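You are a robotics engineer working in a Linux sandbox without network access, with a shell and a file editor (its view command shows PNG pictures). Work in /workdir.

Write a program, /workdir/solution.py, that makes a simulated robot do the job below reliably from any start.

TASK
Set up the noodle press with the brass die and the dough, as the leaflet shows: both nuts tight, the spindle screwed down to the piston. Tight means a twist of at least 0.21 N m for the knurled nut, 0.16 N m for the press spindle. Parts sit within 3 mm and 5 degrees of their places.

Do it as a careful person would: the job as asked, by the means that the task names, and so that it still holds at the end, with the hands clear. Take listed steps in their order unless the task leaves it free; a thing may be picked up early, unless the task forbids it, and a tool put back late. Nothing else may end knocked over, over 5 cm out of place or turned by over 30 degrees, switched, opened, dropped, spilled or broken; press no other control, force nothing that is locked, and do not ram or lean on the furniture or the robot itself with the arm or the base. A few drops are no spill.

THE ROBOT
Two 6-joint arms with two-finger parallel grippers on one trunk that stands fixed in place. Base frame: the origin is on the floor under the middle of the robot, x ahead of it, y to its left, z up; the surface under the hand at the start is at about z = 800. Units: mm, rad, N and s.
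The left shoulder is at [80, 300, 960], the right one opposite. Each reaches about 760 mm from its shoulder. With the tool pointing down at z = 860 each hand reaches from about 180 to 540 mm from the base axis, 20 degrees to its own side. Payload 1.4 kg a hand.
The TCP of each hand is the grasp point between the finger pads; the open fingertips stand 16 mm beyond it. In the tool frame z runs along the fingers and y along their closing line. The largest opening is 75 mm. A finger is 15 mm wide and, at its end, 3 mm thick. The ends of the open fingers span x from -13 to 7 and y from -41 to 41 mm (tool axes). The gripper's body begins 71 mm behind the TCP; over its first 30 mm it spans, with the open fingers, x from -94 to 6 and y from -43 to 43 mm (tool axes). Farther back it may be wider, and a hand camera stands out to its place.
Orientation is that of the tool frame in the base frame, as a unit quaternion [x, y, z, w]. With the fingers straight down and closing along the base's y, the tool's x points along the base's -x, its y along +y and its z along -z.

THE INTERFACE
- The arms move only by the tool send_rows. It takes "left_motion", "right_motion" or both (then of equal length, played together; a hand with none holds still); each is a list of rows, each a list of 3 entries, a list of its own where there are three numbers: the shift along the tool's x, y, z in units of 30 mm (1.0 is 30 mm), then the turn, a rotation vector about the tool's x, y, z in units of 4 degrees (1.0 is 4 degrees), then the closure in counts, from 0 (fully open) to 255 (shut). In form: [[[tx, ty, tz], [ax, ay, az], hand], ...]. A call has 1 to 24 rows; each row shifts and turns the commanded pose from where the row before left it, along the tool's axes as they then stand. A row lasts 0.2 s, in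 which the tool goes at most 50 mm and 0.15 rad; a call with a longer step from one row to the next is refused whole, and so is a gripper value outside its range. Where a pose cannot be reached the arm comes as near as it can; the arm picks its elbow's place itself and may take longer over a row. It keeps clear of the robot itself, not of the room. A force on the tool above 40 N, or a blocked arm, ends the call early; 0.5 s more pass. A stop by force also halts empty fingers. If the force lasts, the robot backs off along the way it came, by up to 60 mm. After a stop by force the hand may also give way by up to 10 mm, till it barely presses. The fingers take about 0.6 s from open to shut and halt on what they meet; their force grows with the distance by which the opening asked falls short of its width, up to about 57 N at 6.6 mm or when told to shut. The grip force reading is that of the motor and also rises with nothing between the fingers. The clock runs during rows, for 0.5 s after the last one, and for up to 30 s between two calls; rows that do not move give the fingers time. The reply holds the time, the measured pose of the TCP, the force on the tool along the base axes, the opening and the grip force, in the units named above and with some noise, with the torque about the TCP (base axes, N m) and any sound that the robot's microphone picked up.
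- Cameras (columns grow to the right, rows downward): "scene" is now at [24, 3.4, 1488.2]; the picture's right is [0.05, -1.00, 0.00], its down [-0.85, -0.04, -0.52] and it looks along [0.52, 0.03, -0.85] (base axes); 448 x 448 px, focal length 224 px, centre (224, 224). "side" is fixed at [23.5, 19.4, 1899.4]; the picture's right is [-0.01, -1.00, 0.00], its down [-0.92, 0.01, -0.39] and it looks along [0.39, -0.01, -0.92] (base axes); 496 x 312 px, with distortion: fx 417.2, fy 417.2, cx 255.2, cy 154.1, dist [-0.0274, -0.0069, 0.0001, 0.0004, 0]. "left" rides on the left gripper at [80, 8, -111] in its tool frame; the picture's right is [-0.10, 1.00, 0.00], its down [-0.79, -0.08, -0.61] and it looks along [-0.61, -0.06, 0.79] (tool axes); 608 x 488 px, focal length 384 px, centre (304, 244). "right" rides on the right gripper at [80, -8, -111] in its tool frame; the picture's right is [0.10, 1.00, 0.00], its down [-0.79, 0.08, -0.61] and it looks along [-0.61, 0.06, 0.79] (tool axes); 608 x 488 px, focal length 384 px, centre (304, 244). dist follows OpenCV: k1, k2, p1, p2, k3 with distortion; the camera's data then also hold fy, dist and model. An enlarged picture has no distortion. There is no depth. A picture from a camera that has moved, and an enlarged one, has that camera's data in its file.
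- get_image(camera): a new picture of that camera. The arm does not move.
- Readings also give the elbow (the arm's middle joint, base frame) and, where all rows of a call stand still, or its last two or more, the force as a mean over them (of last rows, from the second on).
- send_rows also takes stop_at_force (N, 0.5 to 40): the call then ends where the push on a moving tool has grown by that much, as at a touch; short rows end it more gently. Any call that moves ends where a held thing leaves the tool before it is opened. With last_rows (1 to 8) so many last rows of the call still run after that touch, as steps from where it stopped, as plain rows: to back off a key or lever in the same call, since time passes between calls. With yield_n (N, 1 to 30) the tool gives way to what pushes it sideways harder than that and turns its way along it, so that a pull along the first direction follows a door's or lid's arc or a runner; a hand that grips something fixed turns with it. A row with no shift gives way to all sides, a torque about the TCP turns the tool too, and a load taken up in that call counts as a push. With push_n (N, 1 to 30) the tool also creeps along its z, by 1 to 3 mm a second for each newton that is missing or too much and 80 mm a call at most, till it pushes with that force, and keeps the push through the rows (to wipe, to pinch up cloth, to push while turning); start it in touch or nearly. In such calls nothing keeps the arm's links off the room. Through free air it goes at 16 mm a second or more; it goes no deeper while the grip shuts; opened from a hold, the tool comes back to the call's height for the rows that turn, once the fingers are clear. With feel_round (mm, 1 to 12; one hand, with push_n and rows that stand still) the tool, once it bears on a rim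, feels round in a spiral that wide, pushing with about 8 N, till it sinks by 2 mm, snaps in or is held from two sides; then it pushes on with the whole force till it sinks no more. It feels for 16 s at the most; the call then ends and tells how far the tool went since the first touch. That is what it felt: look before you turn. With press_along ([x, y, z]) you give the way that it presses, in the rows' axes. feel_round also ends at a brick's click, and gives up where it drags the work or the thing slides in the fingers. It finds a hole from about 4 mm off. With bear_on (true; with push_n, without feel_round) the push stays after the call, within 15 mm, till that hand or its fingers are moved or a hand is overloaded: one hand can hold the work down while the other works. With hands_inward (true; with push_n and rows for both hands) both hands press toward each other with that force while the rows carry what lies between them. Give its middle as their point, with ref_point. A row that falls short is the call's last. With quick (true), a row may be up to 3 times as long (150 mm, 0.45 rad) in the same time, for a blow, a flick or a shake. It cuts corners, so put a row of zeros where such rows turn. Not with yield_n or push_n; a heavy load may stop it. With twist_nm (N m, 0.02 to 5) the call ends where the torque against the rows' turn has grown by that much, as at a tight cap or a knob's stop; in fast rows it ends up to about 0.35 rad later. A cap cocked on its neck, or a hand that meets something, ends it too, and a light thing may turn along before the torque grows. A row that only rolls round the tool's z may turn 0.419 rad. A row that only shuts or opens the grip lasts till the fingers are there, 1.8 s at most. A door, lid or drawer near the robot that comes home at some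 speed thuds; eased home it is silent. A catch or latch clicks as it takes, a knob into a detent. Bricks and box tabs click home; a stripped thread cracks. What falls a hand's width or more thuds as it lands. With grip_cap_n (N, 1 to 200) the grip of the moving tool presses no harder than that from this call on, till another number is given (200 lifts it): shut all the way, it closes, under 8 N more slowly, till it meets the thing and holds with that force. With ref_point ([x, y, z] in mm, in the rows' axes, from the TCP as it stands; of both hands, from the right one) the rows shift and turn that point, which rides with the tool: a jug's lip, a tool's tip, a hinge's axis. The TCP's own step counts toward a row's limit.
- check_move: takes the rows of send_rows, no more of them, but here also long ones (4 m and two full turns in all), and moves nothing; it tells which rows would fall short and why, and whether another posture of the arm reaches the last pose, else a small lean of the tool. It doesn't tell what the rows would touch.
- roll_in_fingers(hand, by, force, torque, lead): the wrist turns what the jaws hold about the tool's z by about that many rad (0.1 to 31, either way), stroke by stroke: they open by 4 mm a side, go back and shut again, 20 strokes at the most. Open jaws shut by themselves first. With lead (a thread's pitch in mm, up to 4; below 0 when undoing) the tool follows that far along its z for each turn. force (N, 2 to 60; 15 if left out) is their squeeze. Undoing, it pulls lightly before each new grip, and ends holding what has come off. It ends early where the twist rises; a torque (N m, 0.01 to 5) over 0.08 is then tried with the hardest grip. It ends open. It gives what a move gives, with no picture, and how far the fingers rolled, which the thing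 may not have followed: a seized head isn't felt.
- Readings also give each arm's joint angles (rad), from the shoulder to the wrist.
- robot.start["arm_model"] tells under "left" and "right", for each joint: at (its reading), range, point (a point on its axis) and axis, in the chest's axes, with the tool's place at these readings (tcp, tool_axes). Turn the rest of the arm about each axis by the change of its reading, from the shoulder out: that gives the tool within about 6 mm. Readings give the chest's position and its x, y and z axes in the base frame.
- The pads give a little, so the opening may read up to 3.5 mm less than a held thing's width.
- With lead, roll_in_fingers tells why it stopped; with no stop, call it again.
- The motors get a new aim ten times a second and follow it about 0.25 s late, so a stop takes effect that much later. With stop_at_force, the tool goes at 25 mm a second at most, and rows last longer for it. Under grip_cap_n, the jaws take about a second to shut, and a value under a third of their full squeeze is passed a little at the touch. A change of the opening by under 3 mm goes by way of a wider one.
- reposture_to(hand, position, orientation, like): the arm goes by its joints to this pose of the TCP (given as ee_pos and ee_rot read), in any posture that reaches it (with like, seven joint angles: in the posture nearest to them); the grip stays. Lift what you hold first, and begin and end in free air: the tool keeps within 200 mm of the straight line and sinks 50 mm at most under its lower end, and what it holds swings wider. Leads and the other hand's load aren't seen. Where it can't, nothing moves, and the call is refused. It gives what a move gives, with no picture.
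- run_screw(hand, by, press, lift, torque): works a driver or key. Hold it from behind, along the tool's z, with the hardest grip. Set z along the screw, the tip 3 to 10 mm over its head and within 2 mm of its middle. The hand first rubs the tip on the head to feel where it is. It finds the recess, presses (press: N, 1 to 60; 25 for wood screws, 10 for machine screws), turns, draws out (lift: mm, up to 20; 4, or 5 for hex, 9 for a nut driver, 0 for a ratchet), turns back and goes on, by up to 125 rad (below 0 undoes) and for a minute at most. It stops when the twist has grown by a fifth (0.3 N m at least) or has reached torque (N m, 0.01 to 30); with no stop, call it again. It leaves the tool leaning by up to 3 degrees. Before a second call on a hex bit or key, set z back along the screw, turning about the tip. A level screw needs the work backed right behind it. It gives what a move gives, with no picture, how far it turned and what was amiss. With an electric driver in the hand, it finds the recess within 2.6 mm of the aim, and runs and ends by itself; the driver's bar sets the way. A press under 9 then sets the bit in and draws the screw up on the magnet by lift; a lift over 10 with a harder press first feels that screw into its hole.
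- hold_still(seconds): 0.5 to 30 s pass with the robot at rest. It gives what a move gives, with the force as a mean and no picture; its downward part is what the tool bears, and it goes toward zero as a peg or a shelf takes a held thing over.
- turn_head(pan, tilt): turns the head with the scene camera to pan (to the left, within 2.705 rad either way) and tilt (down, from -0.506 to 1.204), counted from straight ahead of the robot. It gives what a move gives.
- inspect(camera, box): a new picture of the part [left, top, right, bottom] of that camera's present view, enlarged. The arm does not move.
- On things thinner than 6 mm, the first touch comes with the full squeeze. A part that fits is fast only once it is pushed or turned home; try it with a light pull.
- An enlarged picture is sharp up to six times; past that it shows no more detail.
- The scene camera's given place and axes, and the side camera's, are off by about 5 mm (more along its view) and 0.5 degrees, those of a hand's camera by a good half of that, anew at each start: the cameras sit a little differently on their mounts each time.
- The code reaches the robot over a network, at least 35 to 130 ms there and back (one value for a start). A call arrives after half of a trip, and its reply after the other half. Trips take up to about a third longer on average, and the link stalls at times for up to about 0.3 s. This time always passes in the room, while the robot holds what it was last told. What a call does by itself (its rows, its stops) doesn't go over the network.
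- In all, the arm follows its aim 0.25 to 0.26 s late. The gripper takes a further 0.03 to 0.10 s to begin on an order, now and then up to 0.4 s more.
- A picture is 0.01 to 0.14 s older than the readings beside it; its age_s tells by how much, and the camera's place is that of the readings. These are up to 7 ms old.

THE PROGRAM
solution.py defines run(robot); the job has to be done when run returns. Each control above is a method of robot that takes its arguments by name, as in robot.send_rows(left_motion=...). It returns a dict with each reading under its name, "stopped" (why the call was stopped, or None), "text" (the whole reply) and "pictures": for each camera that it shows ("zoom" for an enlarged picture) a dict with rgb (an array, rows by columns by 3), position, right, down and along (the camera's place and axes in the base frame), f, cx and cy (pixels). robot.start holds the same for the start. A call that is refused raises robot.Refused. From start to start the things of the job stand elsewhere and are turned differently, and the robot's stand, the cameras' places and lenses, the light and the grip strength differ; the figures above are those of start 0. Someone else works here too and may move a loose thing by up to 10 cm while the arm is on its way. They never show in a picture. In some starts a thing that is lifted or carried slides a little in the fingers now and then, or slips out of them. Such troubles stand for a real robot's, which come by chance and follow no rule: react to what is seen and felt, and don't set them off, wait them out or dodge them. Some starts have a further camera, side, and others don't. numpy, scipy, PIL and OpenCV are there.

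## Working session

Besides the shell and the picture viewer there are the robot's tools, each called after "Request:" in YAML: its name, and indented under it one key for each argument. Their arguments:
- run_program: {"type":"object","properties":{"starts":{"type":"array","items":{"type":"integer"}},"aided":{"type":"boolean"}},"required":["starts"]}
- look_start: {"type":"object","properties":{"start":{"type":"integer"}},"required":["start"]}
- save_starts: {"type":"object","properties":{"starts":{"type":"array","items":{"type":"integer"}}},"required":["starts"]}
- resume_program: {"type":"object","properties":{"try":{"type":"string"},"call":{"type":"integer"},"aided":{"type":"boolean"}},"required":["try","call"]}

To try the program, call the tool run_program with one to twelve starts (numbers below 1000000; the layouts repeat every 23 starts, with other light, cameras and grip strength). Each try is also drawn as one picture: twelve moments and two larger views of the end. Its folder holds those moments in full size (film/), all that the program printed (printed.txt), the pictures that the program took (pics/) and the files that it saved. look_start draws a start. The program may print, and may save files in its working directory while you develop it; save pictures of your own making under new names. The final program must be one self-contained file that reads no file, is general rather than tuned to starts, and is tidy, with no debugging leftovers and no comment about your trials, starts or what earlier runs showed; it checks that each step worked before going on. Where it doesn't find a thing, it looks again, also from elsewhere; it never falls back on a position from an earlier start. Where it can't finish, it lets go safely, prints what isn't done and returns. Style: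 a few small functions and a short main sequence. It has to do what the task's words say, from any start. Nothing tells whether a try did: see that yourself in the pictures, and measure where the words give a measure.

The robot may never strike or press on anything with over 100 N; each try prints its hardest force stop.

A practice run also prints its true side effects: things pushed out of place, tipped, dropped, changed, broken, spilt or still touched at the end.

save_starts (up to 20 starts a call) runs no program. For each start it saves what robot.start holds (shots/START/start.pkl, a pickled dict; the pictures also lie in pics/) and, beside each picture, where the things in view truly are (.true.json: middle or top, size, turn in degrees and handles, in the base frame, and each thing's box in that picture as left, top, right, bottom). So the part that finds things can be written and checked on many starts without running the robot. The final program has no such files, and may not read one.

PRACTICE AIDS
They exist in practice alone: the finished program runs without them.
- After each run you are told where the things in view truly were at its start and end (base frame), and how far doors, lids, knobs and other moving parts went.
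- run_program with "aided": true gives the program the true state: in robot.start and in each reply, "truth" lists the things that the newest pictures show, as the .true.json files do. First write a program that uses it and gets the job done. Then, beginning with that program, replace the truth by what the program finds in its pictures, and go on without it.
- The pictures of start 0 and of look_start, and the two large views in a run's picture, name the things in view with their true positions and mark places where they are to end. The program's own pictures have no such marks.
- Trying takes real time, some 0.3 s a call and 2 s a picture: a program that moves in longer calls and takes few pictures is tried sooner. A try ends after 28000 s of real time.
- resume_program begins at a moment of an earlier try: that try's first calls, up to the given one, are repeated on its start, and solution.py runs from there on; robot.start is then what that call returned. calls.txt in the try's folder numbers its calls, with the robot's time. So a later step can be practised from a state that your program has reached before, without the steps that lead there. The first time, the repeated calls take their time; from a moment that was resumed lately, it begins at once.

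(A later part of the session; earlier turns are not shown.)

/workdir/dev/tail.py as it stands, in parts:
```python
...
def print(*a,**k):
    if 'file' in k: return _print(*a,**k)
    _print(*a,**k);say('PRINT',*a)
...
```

```bash
cd /workdir && cat src/d_vision.py src/h_plan.py
```

```text
# ---------------------------------------------------------------- pictures

def ramp(x, low, high):
    return np.clip((x - low) / (high - low), 0, 1)


def colour_cast(rgb):
    """The tint of a wide picture, as the log gain of each channel: most bright things here are grey."""
    level = np.log(np.reshape(rgb, (-1, 3))[::5] + 8.)
    bright = level[(level.mean(1) > np.median(level)) & (level.max(1) < 5.5)]
    return np.median(np.r_[bright - bright[:, 1:2], np.zeros((100, 3))], 0).astype(np.float32)


def colour_maps(rgb, cast):
    """How well each pixel agrees with each material's colour, from 0 to 1."""
    level = np.log(cv2.GaussianBlur(rgb.astype(np.float32), (0, 0), .8) * np.exp(-cast) + 8)
    red, blue = level[..., 0] - level[..., 1], level[..., 2] - level[..., 1]
    return {'any': np.ones_like(red), 'thread': np.ones_like(red),
            'green': ramp(-red, .03, .2) * ramp(-blue, -.25, -.1),
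            'brass': ramp(np.exp(level[..., 1]) * (1 - np.exp(blue)), 14, 32) * ramp(-red, -.65, -.45),
            'wood': ramp(-blue, .17, .3) * ramp(red, .1, .19) * ramp(-red, -.9, -.7),
            'blue': ramp(blue, .1, .3) * ramp(-red, .1, .3),
            'red': cv2.dilate(ramp(red, .38, .6), np.ones((7, 7))),        # glare greys its rim
            'black': ramp(-level.max(2), -5.1, -4.4) * ramp(-abs(red - .15), -.55, -.35)
            * ramp(-blue, -.5, -.3)}


class View:
    """A picture, together with the node of the camera that took it."""

    def __init__(self, picture, camera):
        self.camera, self.rgb = camera, np.asarray(picture['rgb'])
        self.f, self.centre = picture['f'], np.array([picture['cx'], picture['cy']]) - .5
        self.size = np.array(self.rgb.shape[1::-1])
        self.cache = {}
        self.tries = []

    @cached_property
    def image(self):
        return cv2.GaussianBlur(16 * np.sqrt(self.rgb.astype(np.float32) + 12), (0, 0), .7)

    @cached_property
    def colours(self):
        return colour_maps(self.rgb, self.camera.cast)

    @cached_property
    def glare(self):
        return ramp(cv2.GaussianBlur(np.float32(self.rgb.min(2) > 245), (0, 0), 6), .05, .3)

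    def may_be(self, colour):
        """Where the picture has this colour, or where glare may have washed it out."""
        return np.maximum(self.colours[colour], .8 * self.glare)

    @cached_property
    def half(self):
        cx, cy = (self.centre + .5) / 2
        rgb = cv2.resize(self.rgb, None, fx=.5, fy=.5, interpolation=cv2.INTER_AREA)
        return View(dict(rgb=rgb, f=self.f / 2, cx=cx, cy=cy), self.camera)

    def cut(self, points):
        """The part of the picture round these points."""
        pixels = self.project(points)
        low = np.clip(pixels.min(0) - 20, 0, self.size - 40).astype(int)
        high = np.clip(pixels.max(0) + 20, low + 40, self.size).astype(int)
        cx, cy = self.centre + .5 - low
        return View(dict(rgb=self.rgb[low[1]:high[1], low[0]:high[0]], f=self.f, cx=cx, cy=cy), self.camera)

    def project(self, points):
        seen = apply(inv(self.camera.pose()), points)
        return self.centre + self.f * seen[..., :2] / np.maximum(seen[..., 2:], 1)

    def contains(self, pixels, margin=4):
        return ((pixels > margin) & (pixels < self.size - 1 - margin)).all(-1)

    def sample(self, image, pixels):
        grid = pixels.astype(np.float32)
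        return cv2.remap(image, grid[..., 0], grid[..., 1], cv2.INTER_LINEAR,
                         borderMode=cv2.BORDER_REPLICATE)

    def edge_maps(self, colour, blur):
        """For eight directions, how near each pixel is to an edge beside that colour."""
        if 'edges' not in self.cache:
            gx, gy = (cv2.Sobel(self.image, cv2.CV_32F, *d) / 8 for d in ((1, 0), (0, 1)))
            xx, xy, yy = ((a * b).sum(2) for a, b in ((gx, gx), (gx, gy), (gy, gy)))
            slope = np.array([np.sqrt(abs(xx * c * c + 2 * xy * c * s + yy * s * s)) for c, s in
                              np.float32([(np.cos(a), np.sin(a)) for a in np.arange(8) * np.pi / 8])])
            slope = (slope - 1.5 * np.roll(slope, 4, 0) - .8).clip(0)
            self.cache['edges'] = slope / (slope + 6)
        if (colour, blur) not in self.cache:
            beside = .2 + .8 * cv2.dilate(self.may_be(colour), np.ones((5, 5)))
            maps = np.array([cv2.GaussianBlur(m * beside, (0, 0), blur) for m in self.cache['edges']])
            maps[:, [0, -1]] = maps[:, :, [0, -1]] = 0
            self.cache[colour, blur] = np.minimum(maps * np.hypot(blur, 1.2), 1).astype(np.float16)
        return self.cache[colour, blur]

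    def support(self, edges, pixels, blur):
        """The mean edge response for each of many placings (pixels: placings, points, 2)."""
        u, v = np.moveaxis(np.clip(pixels + .5, 0, self.size - 1).astype(int), -1, 0)
        way = np.round(np.arctan2(edges.normal[:, 1], edges.normal[:, 0]) * 8 / np.pi).astype(int) % 8
        total = 0.
        for colour in set(edges.colour):
            own = edges.colour == colour
            total += self.edge_maps(colour, blur)[way[own], v[:, own], u[:, own]].sum(1, dtype=float)
        return total / len(way)

    def nearest_edges(self, edges, reach):
        """Searches across the model's edges: the offset to a real edge, and its strength."""
        steps = np.arange(-reach - 3, reach + 3.01, .5)
        across = edges.pixel[:, None] + steps[:, None] * edges.normal[:, None]
        along = edges.normal[:, None, ::-1] * (1, -1)
        profile = sum(self.sample(self.image, across + k * along) for k in (-1.2, 0, 1.2)) / 3
        slope = norm(profile[:, 5:-3] - profile[:, 3:-5])[:, 1:-1]
        beside = np.zeros(across.shape[:2])
        for colour in set(edges.colour):
            own = edges.colour == colour
            beside[own] = self.sample(self.may_be(colour), across[own])
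        beside = .2 + .8 * np.maximum(beside[:, 1:-11], beside[:, 11:-1])
        left, middle, right, steps = slope[:, :-2], slope[:, 1:-1], slope[:, 2:], steps[6:-6]
        strength = ramp(middle, 2, 10) * beside * (middle > left) * (middle >= right)
        merit = strength * np.minimum(middle, 40) ** .5 * np.exp(-2 * (steps / reach) ** 2)
        best = np.arange(len(merit)), merit.argmax(1)
        bend = np.minimum(left[best] - 2 * middle[best] + right[best], -1e-6)
        return steps[best[1]] + np.clip((left[best] - right[best]) / bend / 4, -.3, .3), strength[best]


class Edges:
    """The points of some parts' edges that a view should show."""

    def __init__(self, view, parts, others=(), most=None):
        eye = view.camera.pose()[:3, 3]
        bodies = [(body.solids, body.pose()) for body in (*parts, *others)]
        rows, colour, owner = [], [], []
        for index, (solids, T) in enumerate(bodies[:len(parts)]):
            sharp = view.f > 2 * norm(T[:3, 3] - eye)           # a thread then has no plain outline
            for solid in solids:
                for edge in () if sharp and solid.colour == 'thread' else solid.edges(apply(inv(T), eye)):
                    rows.append(np.c_[apply(T, edge[:, :3]), edge[:, 3:] @ T[:3, :3].T,
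                                      np.full(len(edge), len(rows))])
                    colour += [solid.colour] * len(edge)
                    owner += [index] * len(edge)
        rows = np.vstack(rows)
        shown = np.flatnonzero(view.contains(view.project(rows[:, :3])))
        for solids, T in bodies:
            start = apply(inv(T), rows[shown, :3])
            way = apply(inv(T), eye) - start
            length = norm(way)
            free = np.ones(len(shown), bool)
            for solid in solids:
                if solid.distance(apply(inv(T), eye)) > 0:
                    free &= ~solid.blocks(start, way / length[:, None], length)
            shown = shown[free]
        if most:
            shown = shown[::len(shown) // most + 1]
        self.parts, self.point, self.group = parts, rows[shown, :3], rows[shown, 6].astype(int)
        self.colour, self.owner = np.array(colour)[shown], np.array(owner)[shown]
        self.pixel = view.project(self.point)
        tangent = view.project(self.point + .1 * rows[shown, 3:6]) - self.pixel
        self.stretch = 10 * norm(tangent)                       # pixels per mm along the edge
        self.normal = tangent[:, ::-1] * (-1, 1) / (norm(tangent)[:, None] + 1e-9)
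        self.scale = view.f / norm(self.point - eye)            # pixels per mm

    def swelling(self):
        """How far each edge would shift if its part were a little larger than its model."""
        columns = np.zeros((len(self.point), len(self.parts)))
        for index in set(self.owner):
            own = self.owner == index
            outward = self.pixel[own] - self.pixel[own].mean(0)
            columns[own, index] = (self.normal[own] * outward).sum(1) / (norm(outward).mean() + 1)
        return .4 * self.scale[:, None] * columns

    def jacobian(self, view):
        """How each pixel (points, 2) moves with the belief's state."""
        T = view.camera.pose()
        seen = apply(inv(T), self.point)
        rate = (T[:3, :2].T - (seen[:, :2] / seen[:, 2:])[..., None] * T[:3, 2]) \
            * (view.f / seen[:, 2])[:, None, None]
        twist = np.concatenate([rate, np.cross((self.point - ORIGIN)[:, None], rate)], 2)
        relative = np.array([part.jacobian() for part in self.parts]) - view.camera.jacobian()
        return twist @ relative[self.owner]


def anneal(view, edges, J):
    """A random search, coarse to fine, for the state that lays the edges on the picture's."""
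    _, gain, basis = np.linalg.svd(J.reshape(-1, J.shape[2]), full_matrices=False)
    gain /= np.sqrt(len(J))
    basis, gain = basis[gain > .3], gain[gain > .3]
    if not len(gain):
        return np.zeros(J.shape[2])
    J = (J @ basis.T).reshape(-1, len(gain)).T.astype(np.float32)
    random = np.random.default_rng(0)
    blurs = [b for b in (8, 5, 3) if gain[0] > 2 * b] + [1.8, 1.]
    tries = 1.2 * random.normal(size=(6000 if gain[0] > 6 else 1500, len(gain)))
    for blur in np.repeat(blurs, 2):
        pixels = edges.pixel + (tries @ J).reshape(len(tries), -1, 2)
        merit = 150 * view.support(edges, pixels, blur) - (tries ** 2).sum(1) / 2
        best = tries[np.argsort(-merit)[:50]]
        jitter = np.minimum(.6 * blur / gain, .6) * random.uniform(.2, 1.3, (1200, 1))
        tries = np.r_[best, np.repeat(best, 24, 0) + jitter * random.normal(size=jitter.shape)]
    return best[0] @ basis


def align(view, parts, others, root):
    """The state that best explains a picture, given the root of its covariance: the shares of all
    edges and of the first part's that match, the change of state, and the information gained."""
    belief = view.camera.belief
    before, edges = belief.values(), Edges(view, parts, others, most=160)
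    if len(edges.point) < 16:
        return 0., 0., None, None
    state, growth = anneal(view, edges, edges.jacobian(view) @ root), np.zeros(len(parts))
    for reach in (4, 3, 2.5, 2, 2):
        belief.set(before, root @ state)
        edges = Edges(view, parts, others)
        if len(edges.point) < 16:
            belief.set(before)
            return 0., 0., None, None
        slack, sizes = np.hypot(.3, .15 * edges.scale), edges.swelling()      # the models' own error
        edges.pixel += edges.normal * (sizes @ growth)[:, None]
        reach += round(2 * np.median(slack) - .8)
        offset, strength = view.nearest_edges(edges, reach)
        match = strength / (1 + (offset / (.35 * reach)) ** 2) ** 2
        fellows = np.bincount(edges.group, match)[edges.group]
        weight = match / (.5 / np.minimum(edges.stretch, 1) + .5 * fellows * slack ** 2)
        rates = (edges.normal[:, :, None] * edges.jacobian(view)).sum(1)
        J, offset = rates @ root, offset + sizes @ growth + rates @ root @ state
        grow = np.linalg.solve(weight * sizes.T @ sizes + np.eye(len(parts)), weight * sizes.T)
        weighted = weight * rates.T - (weight * rates.T) @ sizes @ grow
        state = np.linalg.solve(root.T @ weighted @ J + np.eye(len(state)), root.T @ weighted @ offset)
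        growth = grow @ (offset - J @ state)
    belief.set(before)
    view.tries.append((edges, match, state))
    own = match[edges.owner == 0]
    return match.mean(), own.sum() / max(len(own), 16), root @ state, weighted @ rates


def leeway(view, part, stray):
    """The root of the covariance that a part adds by straying; from afar its depth cannot be told."""
    ray = apply(inv(part.pose()), view.camera.pose()[:3, 3])
    seen = np.eye(3) - np.outer(ray, ray) / (ray @ ray) * (norm(ray) > 300 and stray[2] > 0)
    return np.eye(len(part.belief.cov))[:, part.slots] @ part.freedom() @ block_diag(seen, np.eye(3)) * stray


def fit(view, parts, others=(), need=.25, stray=np.zeros(6)):
    """Corrects the belief by one picture, unless fewer edges match than needed. A poor match is tried
    again, allowing for twice the errors and for the first part having strayed, then for the stand too.
    Returns the share of the first part's edges that matched."""
    belief = view.camera.belief
    root = prior = belief.root()
    share, own, change, information = align(view, parts, others, root)
    loose = [leeway(view, parts[0], stray)] * int(min(share, own) < .45)
    loose += [np.c_[loose[0], leeway(view, part, spread(5, 0, 0, 5))]
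              for part in parts if part.kind == 'stand' and share < .33]
    for extra in loose:
        second = align(view, parts, others, np.c_[2 * prior, extra])
        if second[0] + second[1] > share + own + .12:
            share, own, change, information = second
            root = np.c_[prior, extra]
    view.result = share, own, change
    if share < need:
        return 0.
    belief.set(belief.values(), change)
    belief.cov = root @ np.linalg.solve(root.T @ information @ root + np.eye(root.shape[1]), root.T)
    if parts[0].kind == 'spindle':
        fit_thread(view, parts[0])
    return own


def fit_thread(view, spindle):
    """Corrects the belief by where the spindle's thread shows, which is known by its pitch."""
    belief, T, eye = spindle.belief, spindle.pose(), view.camera.pose()[:3, 3]
    side = np.cross(T[:3, 2], eye - T[:3, 3])
    if view.f * norm(side) < 1.2 * norm(eye - T[:3, 3]) ** 2:
        return
    side /= norm(side)
    heights, steps = np.arange(0, 68, .5), np.arange(-30, 30.1, .25)
    pixels = view.project(apply(T, heights[:, None] * UP)[:, None] + steps[:, None] * side)
    strip = view.sample(view.image, pixels).mean(2)
    rows, offsets = [], []
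    for first in range(2, 96, 13):
        band = slice(first, first + 40)
        waves = [abs(np.hanning(40) * np.exp(2j * np.pi * heights[band] / pitch) @ strip[band]) / 10
                 for pitch in (THREADS['spindle'][0], 10)]
        stripes = ramp(waves[0] - .5 * waves[1], 2, 8) * view.contains(pixels[band]).all(0)
        across = abs(np.arange(-10, 10.1, .25))
        score = np.convolve(stripes, np.where(across < 7, 1, -1) / 55, 'same')
        if score.max() > .5:
            offsets.append(steps[score > score.max() - .08].mean())
            point = apply(T, heights[band].mean() * UP)
            rows.append(np.r_[side, np.cross(point - ORIGIN, side)]
                        @ (spindle.jacobian() - view.camera.jacobian()))
    view.result += (np.round(offsets, 1),)
    agree = abs(offsets - np.median(offsets or [0])) < 2.5
    if agree.sum() > max(1, len(rows) / 2):
        J, offsets = np.array(rows)[agree], np.array(offsets)[agree]
        gain = belief.cov @ J.T @ inv(J @ belief.cov @ J.T + .5 * np.eye(len(J)))
        belief.set(belief.values(), gain @ offsets)
        belief.cov -= gain @ J @ belief.cov


# ---------------------------------------------------------------- choosing hand and grasp

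# How far the tool may lean against the axis of a part that is upright, and of any part.
UPRIGHT = np.array([10, 20, 28, 35, 41, 46, 52, 60, 68]) * DEG
LEANS = np.r_[UPRIGHT, np.array([85, 105, 125, 145, -55, -75, -95, -115, -140]) * DEG]
AZIMUTHS = np.arange(36) * 10 * DEG
RELEASE = 12                            # by so much the fingers open to let go of a part

Move = namedtuple('Move', 'merit arm hold goal')
NO_MOVE = Move(0, None, None, None)


def grasp(part, azimuth, lean):
    """The tool's pose in the frame of a part."""
    R = leaning(azimuth, lean)
    if part.kind in DISCS and lean not in UPRIGHT:          # the middle of the pads on its rim
        return frame((part.grip[0] + 5 + 5 * min(np.cos(lean), 0)) * UP - R @ (0, 0, 10), R)
    beyond = 7 * np.sign(lean) * (min(abs(lean), UPRIGHT[-1]) - 32 * DEG)
    height = part.grip[0] + 16 * (lean < 0)
    return frame([beyond * np.cos(azimuth), beyond * np.sin(azimuth), height] - R @ TIP, R)


def rate(cell, arm, part, pose, gap, headroom):
    """For each lean and azimuth, how well the hand holds the part at a pose; 0 if it cannot.
    The fingers need `gap` more than the part's width, and the hand `headroom` above."""
    tools = pose @ np.array([grasp(part, a, lean) for lean in LEANS for a in AZIMUTHS])
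    merit = np.zeros(len(tools))
    outward = (tools[:, :2, 3] - arm.points[0, :2]) * tools[:, :2, 2]
    wanted = (outward.sum(1) > -.3 * norm(outward)) & np.repeat(np.isin(LEANS, UPRIGHT), len(AZIMUTHS))
    if tilt(pose) > .2:
        wanted = (wanted | (tilt(pose) > 1)) & (abs(tools[:, 2, 1]) < .1)
    tried = np.flatnonzero(wanted & (tools[:, 2, 2] < 0))
    q, room = arm.angles(tools[tried])
    room = np.minimum(room, arm.angles(raised(tools[tried], headroom))[1] + .1)
    tried, q, room = tried[room > .04], q[room > .04], room[room > .04]
    if len(tried):
        ignore = [part] + [cell.parts['barrel']] * (part.kind == 'piston')
        width = part.grip[1]
        opening = min(width + gap, 75)
        clear = cell.clearance(arm, q, opening, ignore, load=False)
        reach = tools[tried, :3, 3] - arm.points[0] - 40 * UP      # lowered by the shoulder, the hand drifts
        drift = reach[:, 2] * (reach[:, :2] * tools[tried, :2, 1]).sum(1) / norm(reach[:, :2]) ** 2
        drift *= (apply(pose, part.corners())[:, 2].max() - apply(tools[tried], [TIP])[:, 0, 2]) / (opening - width)
        merit[tried] = np.minimum(room / .3, 1) ** .5 * np.clip(clear / 13, 0, 1) / (1 + (3 * drift) ** 4)
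    for hand, way in part.grasps:                           # a grasp that came to nothing counts less
        merit *= 1 - .4 * (hand is arm) * (tools[:, :3, 2] @ way > .95)
    return merit.reshape(len(LEANS), len(AZIMUTHS)) * (1 - .4 * ramp(-arm.side * pose[1, 3], 120, 320))


def stroke_merit(merit, steps):
    """For each lean and azimuth, the least merit in a clockwise stroke of so many steps."""
    return np.min([np.roll(merit, k, 1) for k in range(steps + 1)], 0)


def plan_strokes(cell, part):
    """The best way to turn a part on its thread: the arm, its lean, its first and last azimuth."""
    best = 0, None
    for arm in cell.arms:
        merit = rate(cell, arm, part, frame(part.pose()[:3, 3]), 19, 25)
        for steps in (9,) if part.kind == 'spindle' else range(3, 13):
            score = stroke_merit(merit, steps) * np.cos(LEANS / 2)[:, None] * (steps + (arm is cell.busy))
            lean, first = np.unravel_index(score.argmax(), score.shape)
            if score.max() > best[0]:
                best = score.max(), (arm, LEANS[lean], AZIMUTHS[first], AZIMUTHS[first] - AZIMUTHS[steps])
    if not best[1]:
        raise Failed(f'no hand can turn the {part.name}')
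    return best[1]


def pair(part, takes, gives, goal, seated):
    """The best move with one grasp, given each arm's merits at both ends. The goal is turned to suit it."""
    steps, best = np.arange(len(AZIMUTHS)), NO_MOVE
    allowed = np.ones((len(steps), len(steps)))
    if part.kind == 'yoke':                                 # best crosswise, with both studs in view
        allowed *= ((steps[:, None] - steps) % 18 == 0) * (1 - .5 * seated * (1 - abs(np.sin(AZIMUTHS))))
    if part.kind == 'spindle':
        allowed *= (steps[:, None] % 9 == 0) * (1 - .3 * (steps[:, None] % 18 == 0))
    for (arm, take), give in zip(takes.items(), gives.values()):
        if part.kind in THREADS and seated:
            give = np.max([stroke_merit(give, count) * (count / 4) ** .5 for count in (2, 3, 4)], 0)
            give *= abs(np.cos(LEANS))[:, None] ** .5
        merit = take[:, :, None] * give[:, None] * allowed * np.cos(LEANS / 2)[:, None, None]
        lean, a, b = np.unravel_index(merit.argmax(), merit.shape)
        if merit.max() > best.merit:
            best = Move(merit.max(), arm, grasp(part, AZIMUTHS[a], LEANS[lean]),
                        goal @ turned(AZIMUTHS[b] - AZIMUTHS[a]))
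    return best


def free_spots(cell, part):
    """Some places on the table with room for a part, apart from one another."""
    spots = np.array([(x, y, cell.table.pose()[2, 3]) for x in range(260, 581, 20) for y in range(-280, 281, 20)])
    room = cell.gaps(spots + 5 * UP, [part]) - norm(part.corners()[:, :2]).max().clip(max=45) \
        - norm(spots[:, :2] - (380, 0)) / 30
    room *= Delaunay(cell.footing).find_simplex(spots[:, :2]) >= 0
    found = []
    while room.max() > 0 and len(found) < 8:
        found.append(spots[room.argmax()])
        room[norm(spots - found[-1]) < 80] = 0
    return found


def relay_poses(cell, part):
    """Poses on the table where a part could be set down to be gripped anew."""
    if tilt(part.pose()) > 1:
        rests = headings(0, 360, 90, TOPPLED[part.kind][0])
    else:
        rests = headings(0, 180 * (part.kind != 'spindle'), 45 if part.kind == 'yoke' else 180)
    poses = [frame(spot) @ rest for spot in free_spots(cell, part) for rest in rests]
    return [pose for pose in poses if cell.gaps(apply(pose, part.corners()), [part]).min() > 15]


def plan_moves(cell, part, goal):
    """One move that takes a part to its goal or, where that is awkward, two by way of the table."""
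    def merits(pose, gap=30, headroom=40):
        return {arm: rate(cell, arm, part, pose, gap, headroom) for arm in cell.arms}

    def worth(moves):
        return min(move.merit for move in moves) * .6 ** len(moves)

    if part.kind in DISCS and tilt(part.pose()) > 1:        # it has to be stood up first
        return [NO_MOVE]
    takes, gives = merits(part.pose()), merits(goal, RELEASE, 25)
    best = [pair(part, takes, gives, goal, True)]
    for pose in relay_poses(cell, part) if best[0].merit < .35 else ():
        there = merits(pose)
        best = max(best, [pair(part, takes, there, pose, False), pair(part, there, gives, goal, True)], key=worth)
    return best
```

Request:
run_program:
  starts: [123,124,125,126,127,128,129,130,131,132,133,134]

```text
start 123: the program ran to its end; ended at 1365 s after 951 calls; force stops 0; side effects: none; picture: runs/035_start123/film.png
truly, at the start (base frame, mm): press stand middle [433.0, -30.0, 895.0], turned 0.0 degrees; round noodle die middle [257.0, 334.0, 810.0], turned -122.0 degrees; press barrel middle [495.0, 105.0, 842.0], turned -79.0 degrees; rice dough roll middle [386.0, 333.0, 824.0], turned 94.0 degrees; press piston middle [419.0, 132.0, 817.0], turned -93.0 degrees; press yoke middle [304.0, -229.0, 809.0], turned 77.0 degrees; knurled nut middle [487.0, -449.0, 808.0], turned -146.0 degrees; knurled nut middle [604.0, -374.0, 808.0], turned -39.0 degrees; press spindle middle [479.0, -291.0, 854.0], turned -40.0 degrees; dough board middle [410.0, 210.0, 804.0], turned -86.0 degrees; flat noodle die middle [300.0, 105.0, 810.0], turned -90.0 degrees; steel bowl middle [540.0, -645.0, 830.0], turned 90.0 degrees; round chopping block middle [420.0, -810.0, 825.0], turned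 90.0 degrees; tea towel middle [650.0, 468.0, 803.0]; spindle block middle [479.0, -291.0, 822.0], turned -55.0 degrees; chilli powder jar lid middle [600.0, -815.0, 864.0], turned 110.0 degrees
truly, at the end (base frame, mm): press stand middle [433.0, -30.0, 895.0], turned 0.0 degrees; round noodle die middle [432.0, -30.0, 889.0], turned 176.0 degrees; press barrel middle [433.0, -29.0, 931.0], turned -99.0 degrees; rice dough roll middle [434.0, -28.0, 913.0], turned 50.0 degrees; press piston middle [433.0, -30.0, 954.0], turned -103.0 degrees; press yoke middle [433.0, -30.0, 984.0], turned -180.0 degrees; knurled nut middle [501.0, -30.0, 991.0], turned -143.0 degrees; knurled nut middle [365.0, -30.0, 991.0], turned -39.0 degrees; press spindle middle [433.0, -30.0, 1015.0], turned -28.0 degrees; spindle block middle [479.0, -291.0, 822.0], turned -55.0 degrees; flat noodle die middle [300.0, 105.0, 810.0], turned -90.0 degrees; dough board middle [410.0, 210.0, 804.0], turned -86.0 degrees
truly, parts that move: shiny gas stove cartridge lid turns from 0 (shut) to 105 (open) degrees: -0 at the start, -0 to -0 on the way, -0 at the end
trouble: the right hand finds no free way
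trouble: the die lies awkwardly
trouble: the right hand finds no free way
the nut is tight: the twist read 0.52 N m
the second nut is tight: the twist read 0.48 N m
the spindle is tight: the twist read 0.61 N m

start 124: the program ran to its end; ended at 1378 s after 976 calls; force stops 0; side effects: none; picture: runs/035_start124/film.png
truly, at the start (base frame, mm): press stand middle [442.0, -144.0, 895.0], turned 176.0 degrees; round noodle die middle [596.0, 187.0, 810.0], turned -95.0 degrees; press barrel middle [472.0, 68.0, 842.0], turned 125.0 degrees; rice dough roll middle [274.0, 106.0, 824.0], turned 123.0 degrees; press piston middle [395.0, -17.0, 817.0], turned 28.0 degrees; press yoke middle [352.0, -414.0, 809.0], turned -159.0 degrees; knurled nut middle [611.0, -308.0, 808.0], turned -134.0 degrees; knurled nut middle [286.0, -280.0, 808.0], turned 54.0 degrees; press spindle middle [498.0, -316.0, 854.0], turned -91.0 degrees; spindle block middle [498.0, -316.0, 822.0], turned -106.0 degrees; dough board middle [460.0, 210.0, 804.0], turned -86.0 degrees; flat noodle die middle [350.0, 105.0, 810.0], turned -90.0 degrees; tea towel middle [700.0, 468.0, 803.0]; steel bowl middle [590.0, -645.0, 830.0], turned 90.0 degrees
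truly, at the end (base frame, mm): press stand middle [441.0, -144.0, 895.0], turned 176.0 degrees; round noodle die middle [441.0, -144.0, 889.0], turned -179.0 degrees; press barrel middle [440.0, -144.0, 931.0], turned 111.0 degrees; rice dough roll middle [439.0, -144.0, 913.0], turned 29.0 degrees; press piston middle [440.0, -143.0, 954.0], turned 14.0 degrees; press yoke middle [442.0, -144.0, 984.0], turned -4.0 degrees; knurled nut middle [509.0, -148.0, 991.0], turned -126.0 degrees; knurled nut middle [374.0, -139.0, 991.0], turned -60.0 degrees; press spindle middle [442.0, -144.0, 1015.0], turned -44.0 degrees; flat noodle die middle [350.0, 105.0, 810.0], turned -90.0 degrees; dough board middle [460.0, 210.0, 804.0], turned -86.0 degrees; spindle block middle [496.0, -315.0, 822.0], turned -106.0 degrees
truly, parts that move: shiny gas stove cartridge lid turns from 0 (shut) to 105 (open) degrees: -0 at the start, -0 to -0 on the way, -0 at the end
the nut is tight: the twist read 0.53 N m
the second nut is tight: the twist read 0.52 N m
the spindle is tight: the twist read 0.60 N m

start 125: the program ran to its end; ended at 1764 s after 1170 calls; force stops 0; side effects: none; picture: runs/035_start125/film.png
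truly, at the start (base frame, mm): press stand middle [556.0, -4.0, 895.0], turned -81.0 degrees; round noodle die middle [350.0, 364.0, 810.0], turned 67.0 degrees; press barrel middle [477.0, 145.0, 842.0], turned -96.0 degrees; rice dough roll middle [576.0, 213.0, 824.0], turned 39.0 degrees; press piston middle [406.0, 134.0, 817.0], turned 91.0 degrees; press yoke middle [426.0, -250.0, 809.0], turned -71.0 degrees; knurled nut middle [342.0, -8.0, 808.0], turned -37.0 degrees; knurled nut middle [407.0, 67.0, 808.0], turned -55.0 degrees; press spindle middle [612.0, -190.0, 854.0], turned -72.0 degrees; flat noodle die middle [400.0, 205.0, 810.0], turned -90.0 degrees; dough board middle [510.0, 310.0, 804.0], turned -86.0 degrees; spindle block middle [612.0, -190.0, 822.0], turned -87.0 degrees; steel bowl middle [640.0, -545.0, 830.0], turned 90.0 degrees; round chopping block middle [520.0, -710.0, 825.0], turned 90.0 degrees; leaflet middle [809.0, 134.0, 933.0], turned -103.0 degrees; tea towel middle [750.0, 568.0, 803.0]
truly, at the end (base frame, mm): press stand middle [556.0, -4.0, 895.0], turned -81.0 degrees; round noodle die middle [556.0, -4.0, 889.0], turned -38.0 degrees; press barrel middle [555.0, -4.0, 931.0], turned -128.0 degrees; rice dough roll middle [555.0, -4.0, 913.0], turned 17.0 degrees; press piston middle [555.0, -4.0, 954.0], turned 92.0 degrees; press yoke middle [555.0, -5.0, 984.0], turned -81.0 degrees; knurled nut middle [566.0, -71.0, 991.0], turned -112.0 degrees; knurled nut middle [546.0, 63.0, 991.0], turned -105.0 degrees; press spindle middle [555.0, -5.0, 1015.0], turned -40.0 degrees; flat noodle die middle [400.0, 205.0, 810.0], turned -90.0 degrees; dough board middle [510.0, 310.0, 804.0], turned -86.0 degrees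; spindle block middle [609.0, -191.0, 822.0], turned -87.0 degrees
truly, parts that move: shiny gas stove cartridge lid turns from 0 (shut) to 105 (open) degrees: -0 at the start, -0 to -0 on the way, -0 at the end
trouble: the die slipped out
trouble: the die is not where it seemed to be
trouble: the die slipped out
the nut is tight: the twist read 0.50 N m
the second nut is tight: the twist read 0.48 N m
the spindle is tight: the twist read 0.98 N m

start 126: the program ran to its end; ended at 1338 s after 914 calls; force stops 0; side effects: none; picture: runs/035_start126/film.png
truly, at the start (base frame, mm): press stand middle [464.0, -74.0, 895.0], turned 114.0 degrees; round noodle die middle [225.0, 18.0, 810.0], turned 152.0 degrees; press barrel middle [506.0, 157.0, 842.0], turned 28.0 degrees; rice dough roll middle [285.0, 299.0, 824.0], turned 51.0 degrees; press piston middle [328.0, -50.0, 817.0], turned 8.0 degrees; press yoke middle [310.0, -342.0, 809.0], turned 39.0 degrees; knurled nut middle [369.0, 91.0, 808.0], turned -5.0 degrees; knurled nut middle [311.0, -171.0, 808.0], turned -157.0 degrees; press spindle middle [556.0, -274.0, 854.0], turned -66.0 degrees; dough board middle [410.0, 210.0, 804.0], turned -86.0 degrees; spindle block middle [556.0, -274.0, 822.0], turned -81.0 degrees; flat noodle die middle [300.0, 105.0, 810.0], turned -90.0 degrees; tea towel middle [650.0, 468.0, 803.0]; steel bowl middle [540.0, -645.0, 830.0], turned 90.0 degrees; leaflet middle [683.0, 2.0, 933.0], turned -93.0 degrees
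truly, at the end (base frame, mm): press stand middle [464.0, -74.0, 895.0], turned 114.0 degrees; round noodle die middle [464.0, -74.0, 889.0], turned 99.0 degrees; press barrel middle [463.0, -74.0, 931.0], turned 10.0 degrees; rice dough roll middle [462.0, -74.0, 913.0], turned -35.0 degrees; press piston middle [464.0, -74.0, 954.0], turned 3.0 degrees; press yoke middle [464.0, -74.0, 984.0], turned 114.0 degrees; knurled nut middle [436.0, -11.0, 991.0], turned -75.0 degrees; knurled nut middle [492.0, -136.0, 991.0], turned -155.0 degrees; press spindle middle [464.0, -74.0, 1015.0], turned -43.0 degrees; dough board middle [410.0, 210.0, 804.0], turned -86.0 degrees; flat noodle die middle [300.0, 105.0, 810.0], turned -90.0 degrees; spindle block middle [552.0, -273.0, 822.0], turned -81.0 degrees
truly, parts that move: shiny gas stove cartridge lid turns from 0 (shut) to 105 (open) degrees: -0 at the start, -0 to -0 on the way, -0 at the end
trouble: the dough is not where it was
the nut is tight: the twist read 0.60 N m
the second nut is tight: the twist read 0.51 N m
trouble: the spindle slipped out
the spindle is tight: the twist read 0.82 N m

start 127: the program ran to its end; ended at 1410 s after 945 calls; force stops 0; side effects: none; picture: runs/035_start127/film.png
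truly, at the start (base frame, mm): press stand middle [504.0, 50.0, 895.0], turned 64.0 degrees; round noodle die middle [321.0, 1.0, 810.0], turned -88.0 degrees; press barrel middle [545.0, 223.0, 842.0], turned 82.0 degrees; rice dough roll middle [314.0, 113.0, 824.0], turned -147.0 degrees; press piston middle [372.0, 355.0, 817.0], turned 76.0 degrees; press yoke middle [361.0, -162.0, 809.0], turned 149.0 degrees; knurled nut middle [443.0, -336.0, 808.0], turned -72.0 degrees; knurled nut middle [286.0, -277.0, 808.0], turned -124.0 degrees; press spindle middle [597.0, -203.0, 854.0], turned -83.0 degrees; dough board middle [460.0, 310.0, 804.0], turned -86.0 degrees; flat noodle die middle [350.0, 205.0, 810.0], turned -90.0 degrees; spindle block middle [597.0, -203.0, 822.0], turned -98.0 degrees; steel bowl middle [590.0, -545.0, 830.0], turned 90.0 degrees; leaflet middle [742.0, 158.0, 933.0], turned -86.0 degrees; tea towel middle [700.0, 568.0, 803.0]
truly, at the end (base frame, mm): press stand middle [504.0, 50.0, 895.0], turned 64.0 degrees; round noodle die middle [504.0, 51.0, 889.0], turned -93.0 degrees; press barrel middle [503.0, 51.0, 931.0], turned 66.0 degrees; rice dough roll middle [503.0, 52.0, 913.0], turned -103.0 degrees; press piston middle [502.0, 51.0, 954.0], turned 81.0 degrees; press yoke middle [504.0, 50.0, 984.0], turned -115.0 degrees; knurled nut middle [475.0, -11.0, 991.0], turned -85.0 degrees; knurled nut middle [534.0, 112.0, 991.0], turned -122.0 degrees; press spindle middle [504.0, 50.0, 1015.0], turned -35.0 degrees; flat noodle die middle [350.0, 205.0, 810.0], turned -90.0 degrees; dough board middle [460.0, 310.0, 804.0], turned -86.0 degrees
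truly, parts that move: shiny gas stove cartridge lid turns from 0 (shut) to 105 (open) degrees: -0 at the start, -0 to -0 on the way, -0 at the end
trouble: the left hand finds no free way
trouble: the left hand finds no free way
the nut is tight: the twist read 0.59 N m
the second nut is tight: the twist read 0.52 N m
the spindle is tight: the twist read 0.59 N m

start 128: the program ran to its end; ended at 1412 s after 935 calls; force stops 0; side effects: none; picture: runs/035_start128/film.png
truly, at the start (base frame, mm): press stand middle [401.0, -53.0, 895.0], turned 92.0 degrees; round noodle die middle [555.0, 236.0, 810.0], turned 151.0 degrees; press barrel middle [468.0, -220.0, 842.0], turned 3.0 degrees; rice dough roll middle [293.0, 203.0, 824.0], turned -82.0 degrees; press piston middle [520.0, -104.0, 817.0], turned 90.0 degrees; press yoke middle [382.0, -279.0, 809.0], turned -87.0 degrees; knurled nut middle [297.0, -252.0, 808.0], turned 75.0 degrees; knurled nut middle [460.0, -297.0, 808.0], turned -51.0 degrees; press spindle middle [572.0, -304.0, 854.0], turned -64.0 degrees; dough board middle [460.0, 210.0, 804.0], turned -86.0 degrees; spindle block middle [572.0, -304.0, 822.0], turned -79.0 degrees; flat noodle die middle [350.0, 105.0, 810.0], turned -90.0 degrees; tea towel middle [700.0, 468.0, 803.0]; steel bowl middle [590.0, -645.0, 830.0], turned 90.0 degrees; leaflet middle [712.0, 26.0, 933.0], turned -91.0 degrees
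truly, at the end (base frame, mm): press stand middle [401.0, -53.0, 895.0], turned 92.0 degrees; round noodle die middle [401.0, -53.0, 889.0], turned 93.0 degrees; press barrel middle [400.0, -54.0, 931.0], turned 25.0 degrees; rice dough roll middle [398.0, -54.0, 913.0], turned -160.0 degrees; press piston middle [399.0, -54.0, 954.0], turned 91.0 degrees; press yoke middle [401.0, -53.0, 984.0], turned -87.0 degrees; knurled nut middle [399.0, 15.0, 991.0], turned -22.0 degrees; knurled nut middle [404.0, -121.0, 991.0], turned -78.0 degrees; press spindle middle [401.0, -53.0, 1015.0], turned -35.0 degrees; flat noodle die middle [350.0, 105.0, 810.0], turned -90.0 degrees; dough board middle [460.0, 210.0, 804.0], turned -86.0 degrees; spindle block middle [571.0, -304.0, 822.0], turned -79.0 degrees
truly, parts that move: shiny gas stove cartridge lid turns from 0 (shut) to 105 (open) degrees: -0 at the start, -0 to -0 on the way, -0 at the end
trouble: the yoke slipped out
the nut is tight: the twist read 0.53 N m
the second nut is tight: the twist read 0.60 N m
the spindle is tight: the twist read 0.77 N m

start 129: the program ran to its end; ended at 1478 s after 997 calls; force stops 0; side effects: none; picture: runs/035_start129/film.png
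truly, at the start (base frame, mm): press stand middle [531.0, 100.0, 895.0], turned -91.0 degrees; round noodle die middle [366.0, 374.0, 810.0], turned -148.0 degrees; press barrel middle [398.0, 88.0, 842.0], turned 150.0 degrees; rice dough roll middle [586.0, 315.0, 824.0], turned -127.0 degrees; press piston middle [394.0, -1.0, 817.0], turned -120.0 degrees; press yoke middle [414.0, -200.0, 809.0], turned 104.0 degrees; knurled nut middle [332.0, -77.0, 808.0], turned -148.0 degrees; knurled nut middle [347.0, -289.0, 808.0], turned -91.0 degrees; press spindle middle [558.0, -169.0, 854.0], turned -63.0 degrees; flat noodle die middle [400.0, 205.0, 810.0], turned -90.0 degrees; dough board middle [510.0, 310.0, 804.0], turned -86.0 degrees; spindle block middle [558.0, -169.0, 822.0], turned -78.0 degrees; steel bowl middle [640.0, -545.0, 830.0], turned 90.0 degrees; leaflet middle [795.0, 137.0, 933.0], turned -70.0 degrees; round chopping block middle [520.0, -710.0, 825.0], turned 90.0 degrees
truly, at the end (base frame, mm): press stand middle [551.0, 132.0, 895.0], turned -135.0 degrees; round noodle die middle [551.0, 132.0, 889.0], turned 68.0 degrees; press barrel middle [550.0, 132.0, 931.0], turned 97.0 degrees; rice dough roll middle [551.0, 133.0, 913.0], turned 169.0 degrees; press piston middle [550.0, 132.0, 954.0], turned -145.0 degrees; press yoke middle [551.0, 133.0, 984.0], turned 45.0 degrees; knurled nut middle [600.0, 180.0, 991.0], turned 142.0 degrees; knurled nut middle [503.0, 84.0, 991.0], turned -90.0 degrees; press spindle middle [551.0, 133.0, 1015.0], turned -54.0 degrees; flat noodle die middle [400.0, 205.0, 810.0], turned -90.0 degrees; spindle block middle [555.0, -167.0, 822.0], turned -77.0 degrees; dough board middle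 [510.0, 310.0, 804.0], turned -86.0 degrees
the nut is tight: the twist read 0.55 N m
the second nut is tight: the twist read 0.60 N m
trouble: the spindle is not where it was
trouble: the spindle or the stand is not where it was
the spindle is tight: the twist read 0.78 N m

start 130: the simulator could not run this start; take another

start 131: the program ran to its end; ended at 1339 s after 899 calls; force stops 0; side effects: none; picture: runs/035_start131/film.png
truly, at the start (base frame, mm): press stand middle [448.0, 50.0, 895.0], turned 178.0 degrees; round noodle die middle [436.0, 206.0, 810.0], turned -65.0 degrees; press barrel middle [498.0, 390.0, 842.0], turned -71.0 degrees; rice dough roll middle [403.0, 419.0, 824.0], turned 60.0 degrees; press piston middle [415.0, -90.0, 817.0], turned -132.0 degrees; press yoke middle [303.0, -217.0, 809.0], turned 74.0 degrees; knurled nut middle [291.0, 29.0, 808.0], turned 92.0 degrees; knurled nut middle [314.0, -46.0, 808.0], turned 169.0 degrees; press spindle middle [527.0, -171.0, 854.0], turned -69.0 degrees; dough board middle [410.0, 310.0, 804.0], turned -86.0 degrees; flat noodle die middle [300.0, 205.0, 810.0], turned -90.0 degrees; spindle block middle [527.0, -171.0, 822.0], turned -84.0 degrees; leaflet middle [658.0, 173.0, 933.0], turned -88.0 degrees; steel bowl middle [540.0, -545.0, 830.0], turned 90.0 degrees; tea towel middle [650.0, 568.0, 803.0]
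truly, at the end (base frame, mm): press stand middle [448.0, 50.0, 895.0], turned 178.0 degrees; round noodle die middle [448.0, 50.0, 889.0], turned -76.0 degrees; press barrel middle [448.0, 51.0, 931.0], turned -112.0 degrees; rice dough roll middle [446.0, 50.0, 913.0], turned 8.0 degrees; press piston middle [448.0, 51.0, 954.0], turned -123.0 degrees; press yoke middle [448.0, 50.0, 984.0], turned 178.0 degrees; knurled nut middle [380.0, 51.0, 991.0], turned 54.0 degrees; knurled nut middle [516.0, 48.0, 991.0], turned 138.0 degrees; press spindle middle [448.0, 50.0, 1015.0], turned -32.0 degrees; flat noodle die middle [300.0, 205.0, 810.0], turned -90.0 degrees; dough board middle [410.0, 310.0, 804.0], turned -86.0 degrees; spindle block middle [528.0, -170.0, 822.0], turned -84.0 degrees
truly, parts that move: shiny gas stove cartridge lid turns from 0 (shut) to 105 (open) degrees: -0 at the start, -0 to -0 on the way, -0 at the end
the nut is tight: the twist read 0.53 N m
the second nut is tight: the twist read 0.57 N m
the spindle is tight: the twist read 0.57 N m

start 132: the program ran to its end; ended at 1337 s after 891 calls; force stops 0; side effects: none; picture: runs/035_start132/film.png
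truly, at the start (base frame, mm): press stand middle [471.0, -12.0, 895.0], turned -105.0 degrees; round noodle die middle [341.0, 248.0, 810.0], turned -166.0 degrees; press barrel middle [577.0, 138.0, 842.0], turned -86.0 degrees; rice dough roll middle [545.0, 225.0, 824.0], turned 179.0 degrees; press piston middle [429.0, 164.0, 817.0], turned -54.0 degrees; press yoke middle [395.0, -341.0, 809.0], turned 123.0 degrees; knurled nut middle [316.0, -33.0, 808.0], turned 10.0 degrees; knurled nut middle [411.0, -197.0, 808.0], turned -20.0 degrees; press spindle middle [491.0, -177.0, 854.0], turned -81.0 degrees; dough board middle [460.0, 260.0, 804.0], turned -86.0 degrees; spindle block middle [491.0, -177.0, 822.0], turned -96.0 degrees; flat noodle die middle [350.0, 155.0, 810.0], turned -90.0 degrees; steel bowl middle [590.0, -595.0, 830.0], turned 90.0 degrees; tea towel middle [700.0, 518.0, 803.0]; leaflet middle [739.0, 28.0, 933.0], turned -90.0 degrees
truly, at the end (base frame, mm): press stand middle [471.0, -12.0, 895.0], turned -105.0 degrees; round noodle die middle [471.0, -12.0, 889.0], turned 141.0 degrees; press barrel middle [470.0, -12.0, 931.0], turned -121.0 degrees; rice dough roll middle [469.0, -11.0, 913.0], turned 145.0 degrees; press piston middle [469.0, -12.0, 954.0], turned -69.0 degrees; press yoke middle [472.0, -11.0, 984.0], turned 76.0 degrees; knurled nut middle [489.0, 53.0, 991.0], turned -11.0 degrees; knurled nut middle [454.0, -78.0, 991.0], turned -68.0 degrees; press spindle middle [472.0, -11.0, 1015.0], turned -34.0 degrees; flat noodle die middle [350.0, 155.0, 810.0], turned -90.0 degrees; dough board middle [460.0, 260.0, 804.0], turned -86.0 degrees; spindle block middle [491.0, -177.0, 822.0], turned -96.0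 degrees
trouble: the die is not where it was
the nut is tight: the twist read 0.50 N m
the second nut is tight: the twist read 0.56 N m
the spindle is tight: the twist read 0.48 N m

start 133: the program ran to its end; ended at 1658 s after 1049 calls; force stops 0; side effects: none; picture: runs/035_start133/film.png
truly, at the start (base frame, mm): press stand middle [467.0, 61.0, 895.0], turned 61.0 degrees; round noodle die middle [260.0, 8.0, 810.0], turned -76.0 degrees; press barrel middle [512.0, 236.0, 842.0], turned 33.0 degrees; rice dough roll middle [225.0, 131.0, 824.0], turned -164.0 degrees; press piston middle [311.0, -81.0, 817.0], turned -157.0 degrees; press yoke middle [266.0, -220.0, 809.0], turned -59.0 degrees; knurled nut middle [413.0, -150.0, 808.0], turned 96.0 degrees; knurled nut middle [354.0, -405.0, 808.0], turned -25.0 degrees; press spindle middle [607.0, -200.0, 854.0], turned -100.0 degrees; dough board middle [410.0, 260.0, 804.0], turned -86.0 degrees; flat noodle die middle [300.0, 155.0, 810.0], turned -90.0 degrees; spindle block middle [607.0, -200.0, 822.0], turned -115.0 degrees; steel bowl middle [540.0, -595.0, 830.0], turned 90.0 degrees; tea towel middle [650.0, 518.0, 803.0]; leaflet middle [717.0, 111.0, 933.0], turned -82.0 degrees
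truly, at the end (base frame, mm): press stand middle [467.0, 61.0, 895.0], turned 61.0 degrees; round noodle die middle [466.0, 61.0, 889.0], turned -115.0 degrees; press barrel middle [466.0, 60.0, 931.0], turned 14.0 degrees; rice dough roll middle [466.0, 58.0, 913.0], turned 107.0 degrees; press piston middle [466.0, 61.0, 954.0], turned -125.0 degrees; press yoke middle [467.0, 60.0, 984.0], turned -119.0 degrees; knurled nut middle [499.0, 121.0, 991.0], turned 73.0 degrees; knurled nut middle [434.0, 2.0, 991.0], turned 27.0 degrees; press spindle middle [467.0, 60.0, 1015.0], turned -22.0 degrees; flat noodle die middle [300.0, 155.0, 810.0], turned -90.0 degrees; dough board middle [410.0, 260.0, 804.0], turned -86.0 degrees; spindle block middle [602.0, -201.0, 822.0], turned -115.0 degrees
truly, parts that move: shiny gas stove cartridge lid turns from 0 (shut) to 105 (open) degrees: -0 at the start, -0 to -0 on the way, -0 at the end
trouble: the die is not where it was
the nut is tight: the twist read 0.52 N m
the second nut is tight: the twist read 0.48 N m
the spindle is tight: the twist read 1.13 N m

start 134: the program ran to its end; ended at 1423 s after 940 calls; force stops 0; side effects: none; picture: runs/035_start134/film.png
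truly, at the start (base frame, mm): press stand middle [370.0, -28.0, 895.0], turned -91.0 degrees; round noodle die middle [250.0, 284.0, 810.0], turned -156.0 degrees; press barrel middle [503.0, 192.0, 842.0], turned -6.0 degrees; rice dough roll middle [547.0, 38.0, 824.0], turned -77.0 degrees; press piston middle [409.0, 159.0, 817.0], turned 154.0 degrees; press yoke middle [254.0, 5.0, 809.0], turned -85.0 degrees; knurled nut middle [378.0, -304.0, 808.0], turned 30.0 degrees; knurled nut middle [515.0, -108.0, 808.0], turned 79.0 degrees; press spindle middle [371.0, -200.0, 854.0], turned -76.0 degrees; dough board middle [410.0, 260.0, 804.0], turned -86.0 degrees; spindle block middle [371.0, -200.0, 822.0], turned -91.0 degrees; flat noodle die middle [300.0, 155.0, 810.0], turned -90.0 degrees; steel bowl middle [540.0, -595.0, 830.0], turned 90.0 degrees; tea towel middle [650.0, 518.0, 803.0]; leaflet middle [724.0, 67.0, 933.0], turned -95.0 degrees
truly, at the end (base frame, mm): press stand middle [370.0, -28.0, 895.0], turned -91.0 degrees; round noodle die middle [370.0, -28.0, 889.0], turned -168.0 degrees; press barrel middle [371.0, -28.0, 931.0], turned -7.0 degrees; rice dough roll middle [370.0, -27.0, 913.0], turned -66.0 degrees; press piston middle [371.0, -29.0, 954.0], turned 121.0 degrees; press yoke middle [370.0, -27.0, 984.0], turned -91.0 degrees; knurled nut middle [369.0, -96.0, 991.0], turned 12.0 degrees; knurled nut middle [371.0, 40.0, 991.0], turned 40.0 degrees; press spindle middle [370.0, -27.0, 1015.0], turned -31.0 degrees; flat noodle die middle [300.0, 155.0, 810.0], turned -90.0 degrees; dough board middle [410.0, 260.0, 804.0], turned -86.0 degrees; spindle block middle [370.0, -201.0, 822.0], turned -91.0 degrees
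trouble: the right hand finds no free way
trouble: the barrel is not where it was
the nut is tight: the twist read 0.51 N m
the second nut is tight: the twist read 0.50 N m
the spindle is tight: the twist read 0.83 N m
```

View /workdir/runs/035_start129/film.png

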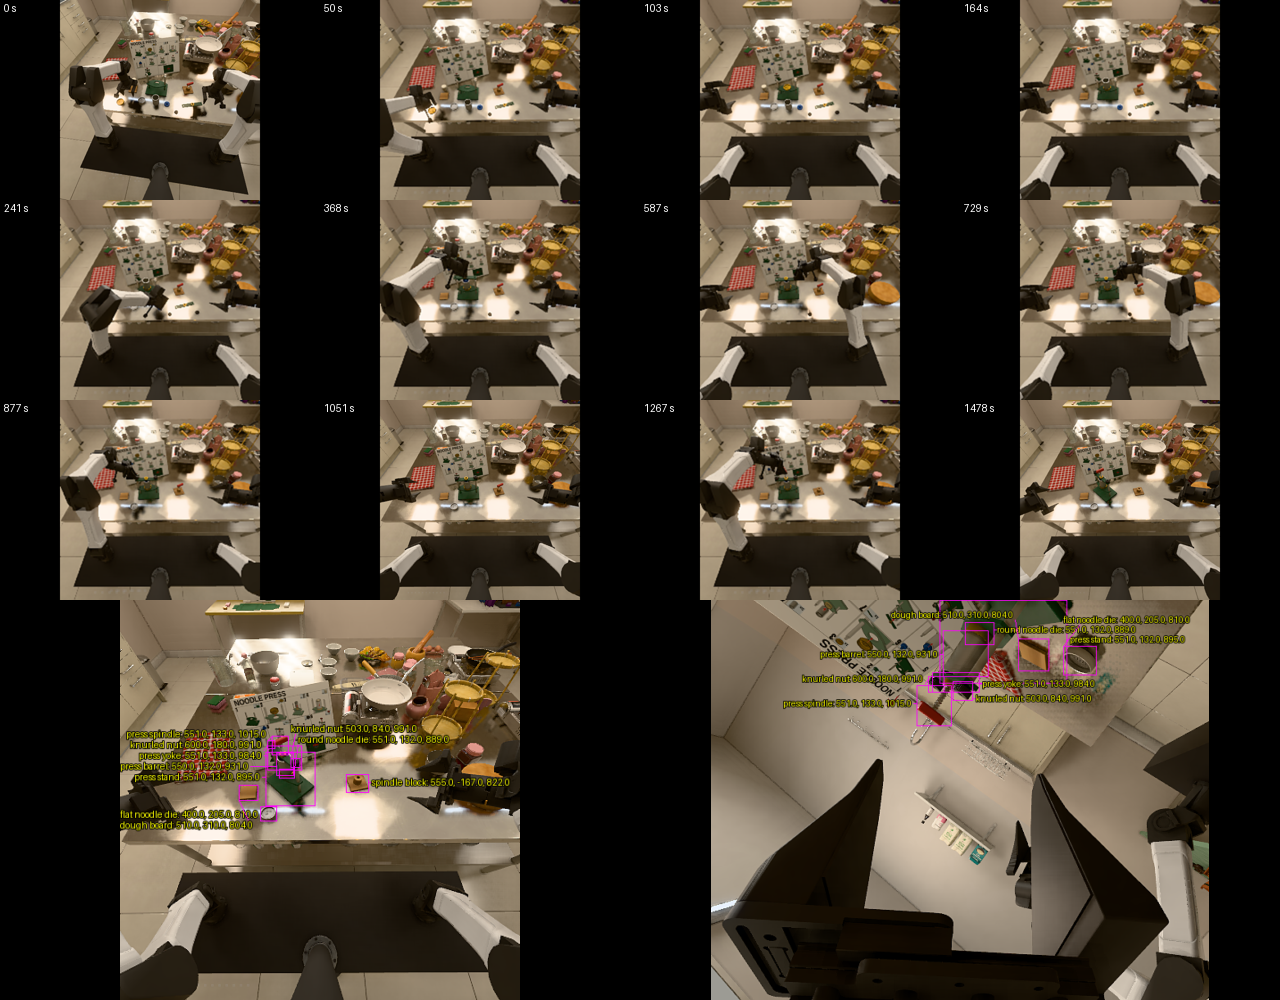

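```bash
cd /workdir && python3 - <<'E'
import glob,os,json
fs=sorted(glob.glob('runs/035_start129/pics/*.png'),key=lambda f:int(os.path.basename(f).split('_')[0]))
print([os.path.basename(f)[:-4] for f in fs if 'scene' in f])
print(' '.join(os.path.basename(f)[:-4] for f in fs if 'zoom' not in f and int(os.path.basename(f).split('_')[0])>640))
E
```

```text
['000_scene', '002_scene', '021_scene', '096_scene', '161_scene', '221_scene', '275_scene', '377_scene', '585_scene', '765_scene', '793_scene', '1005_scene']
646_left 652_left 658_left 664_left 671_left 677_left 683_left 689_left 696_left 702_left 708_left 715_left 721_left 727_left 733_left 742_left 765_scene 766_left 770_right 773_right 775_right 777_right 780_right 793_scene 794_right 798_left 801_left 803_left 807_left 811_left 816_left 820_left 830_left 837_left 843_left 849_left 854_left 858_left 863_left 870_left 878_left 886_left 893_left 900_left 907_left 914_left 922_left 929_left 936_left 943_left 950_left 958_left 965_left 972_left 979_left 988_left 1005_scene 1011_right 1016_left 1020_left 1024_left 1031_left
```

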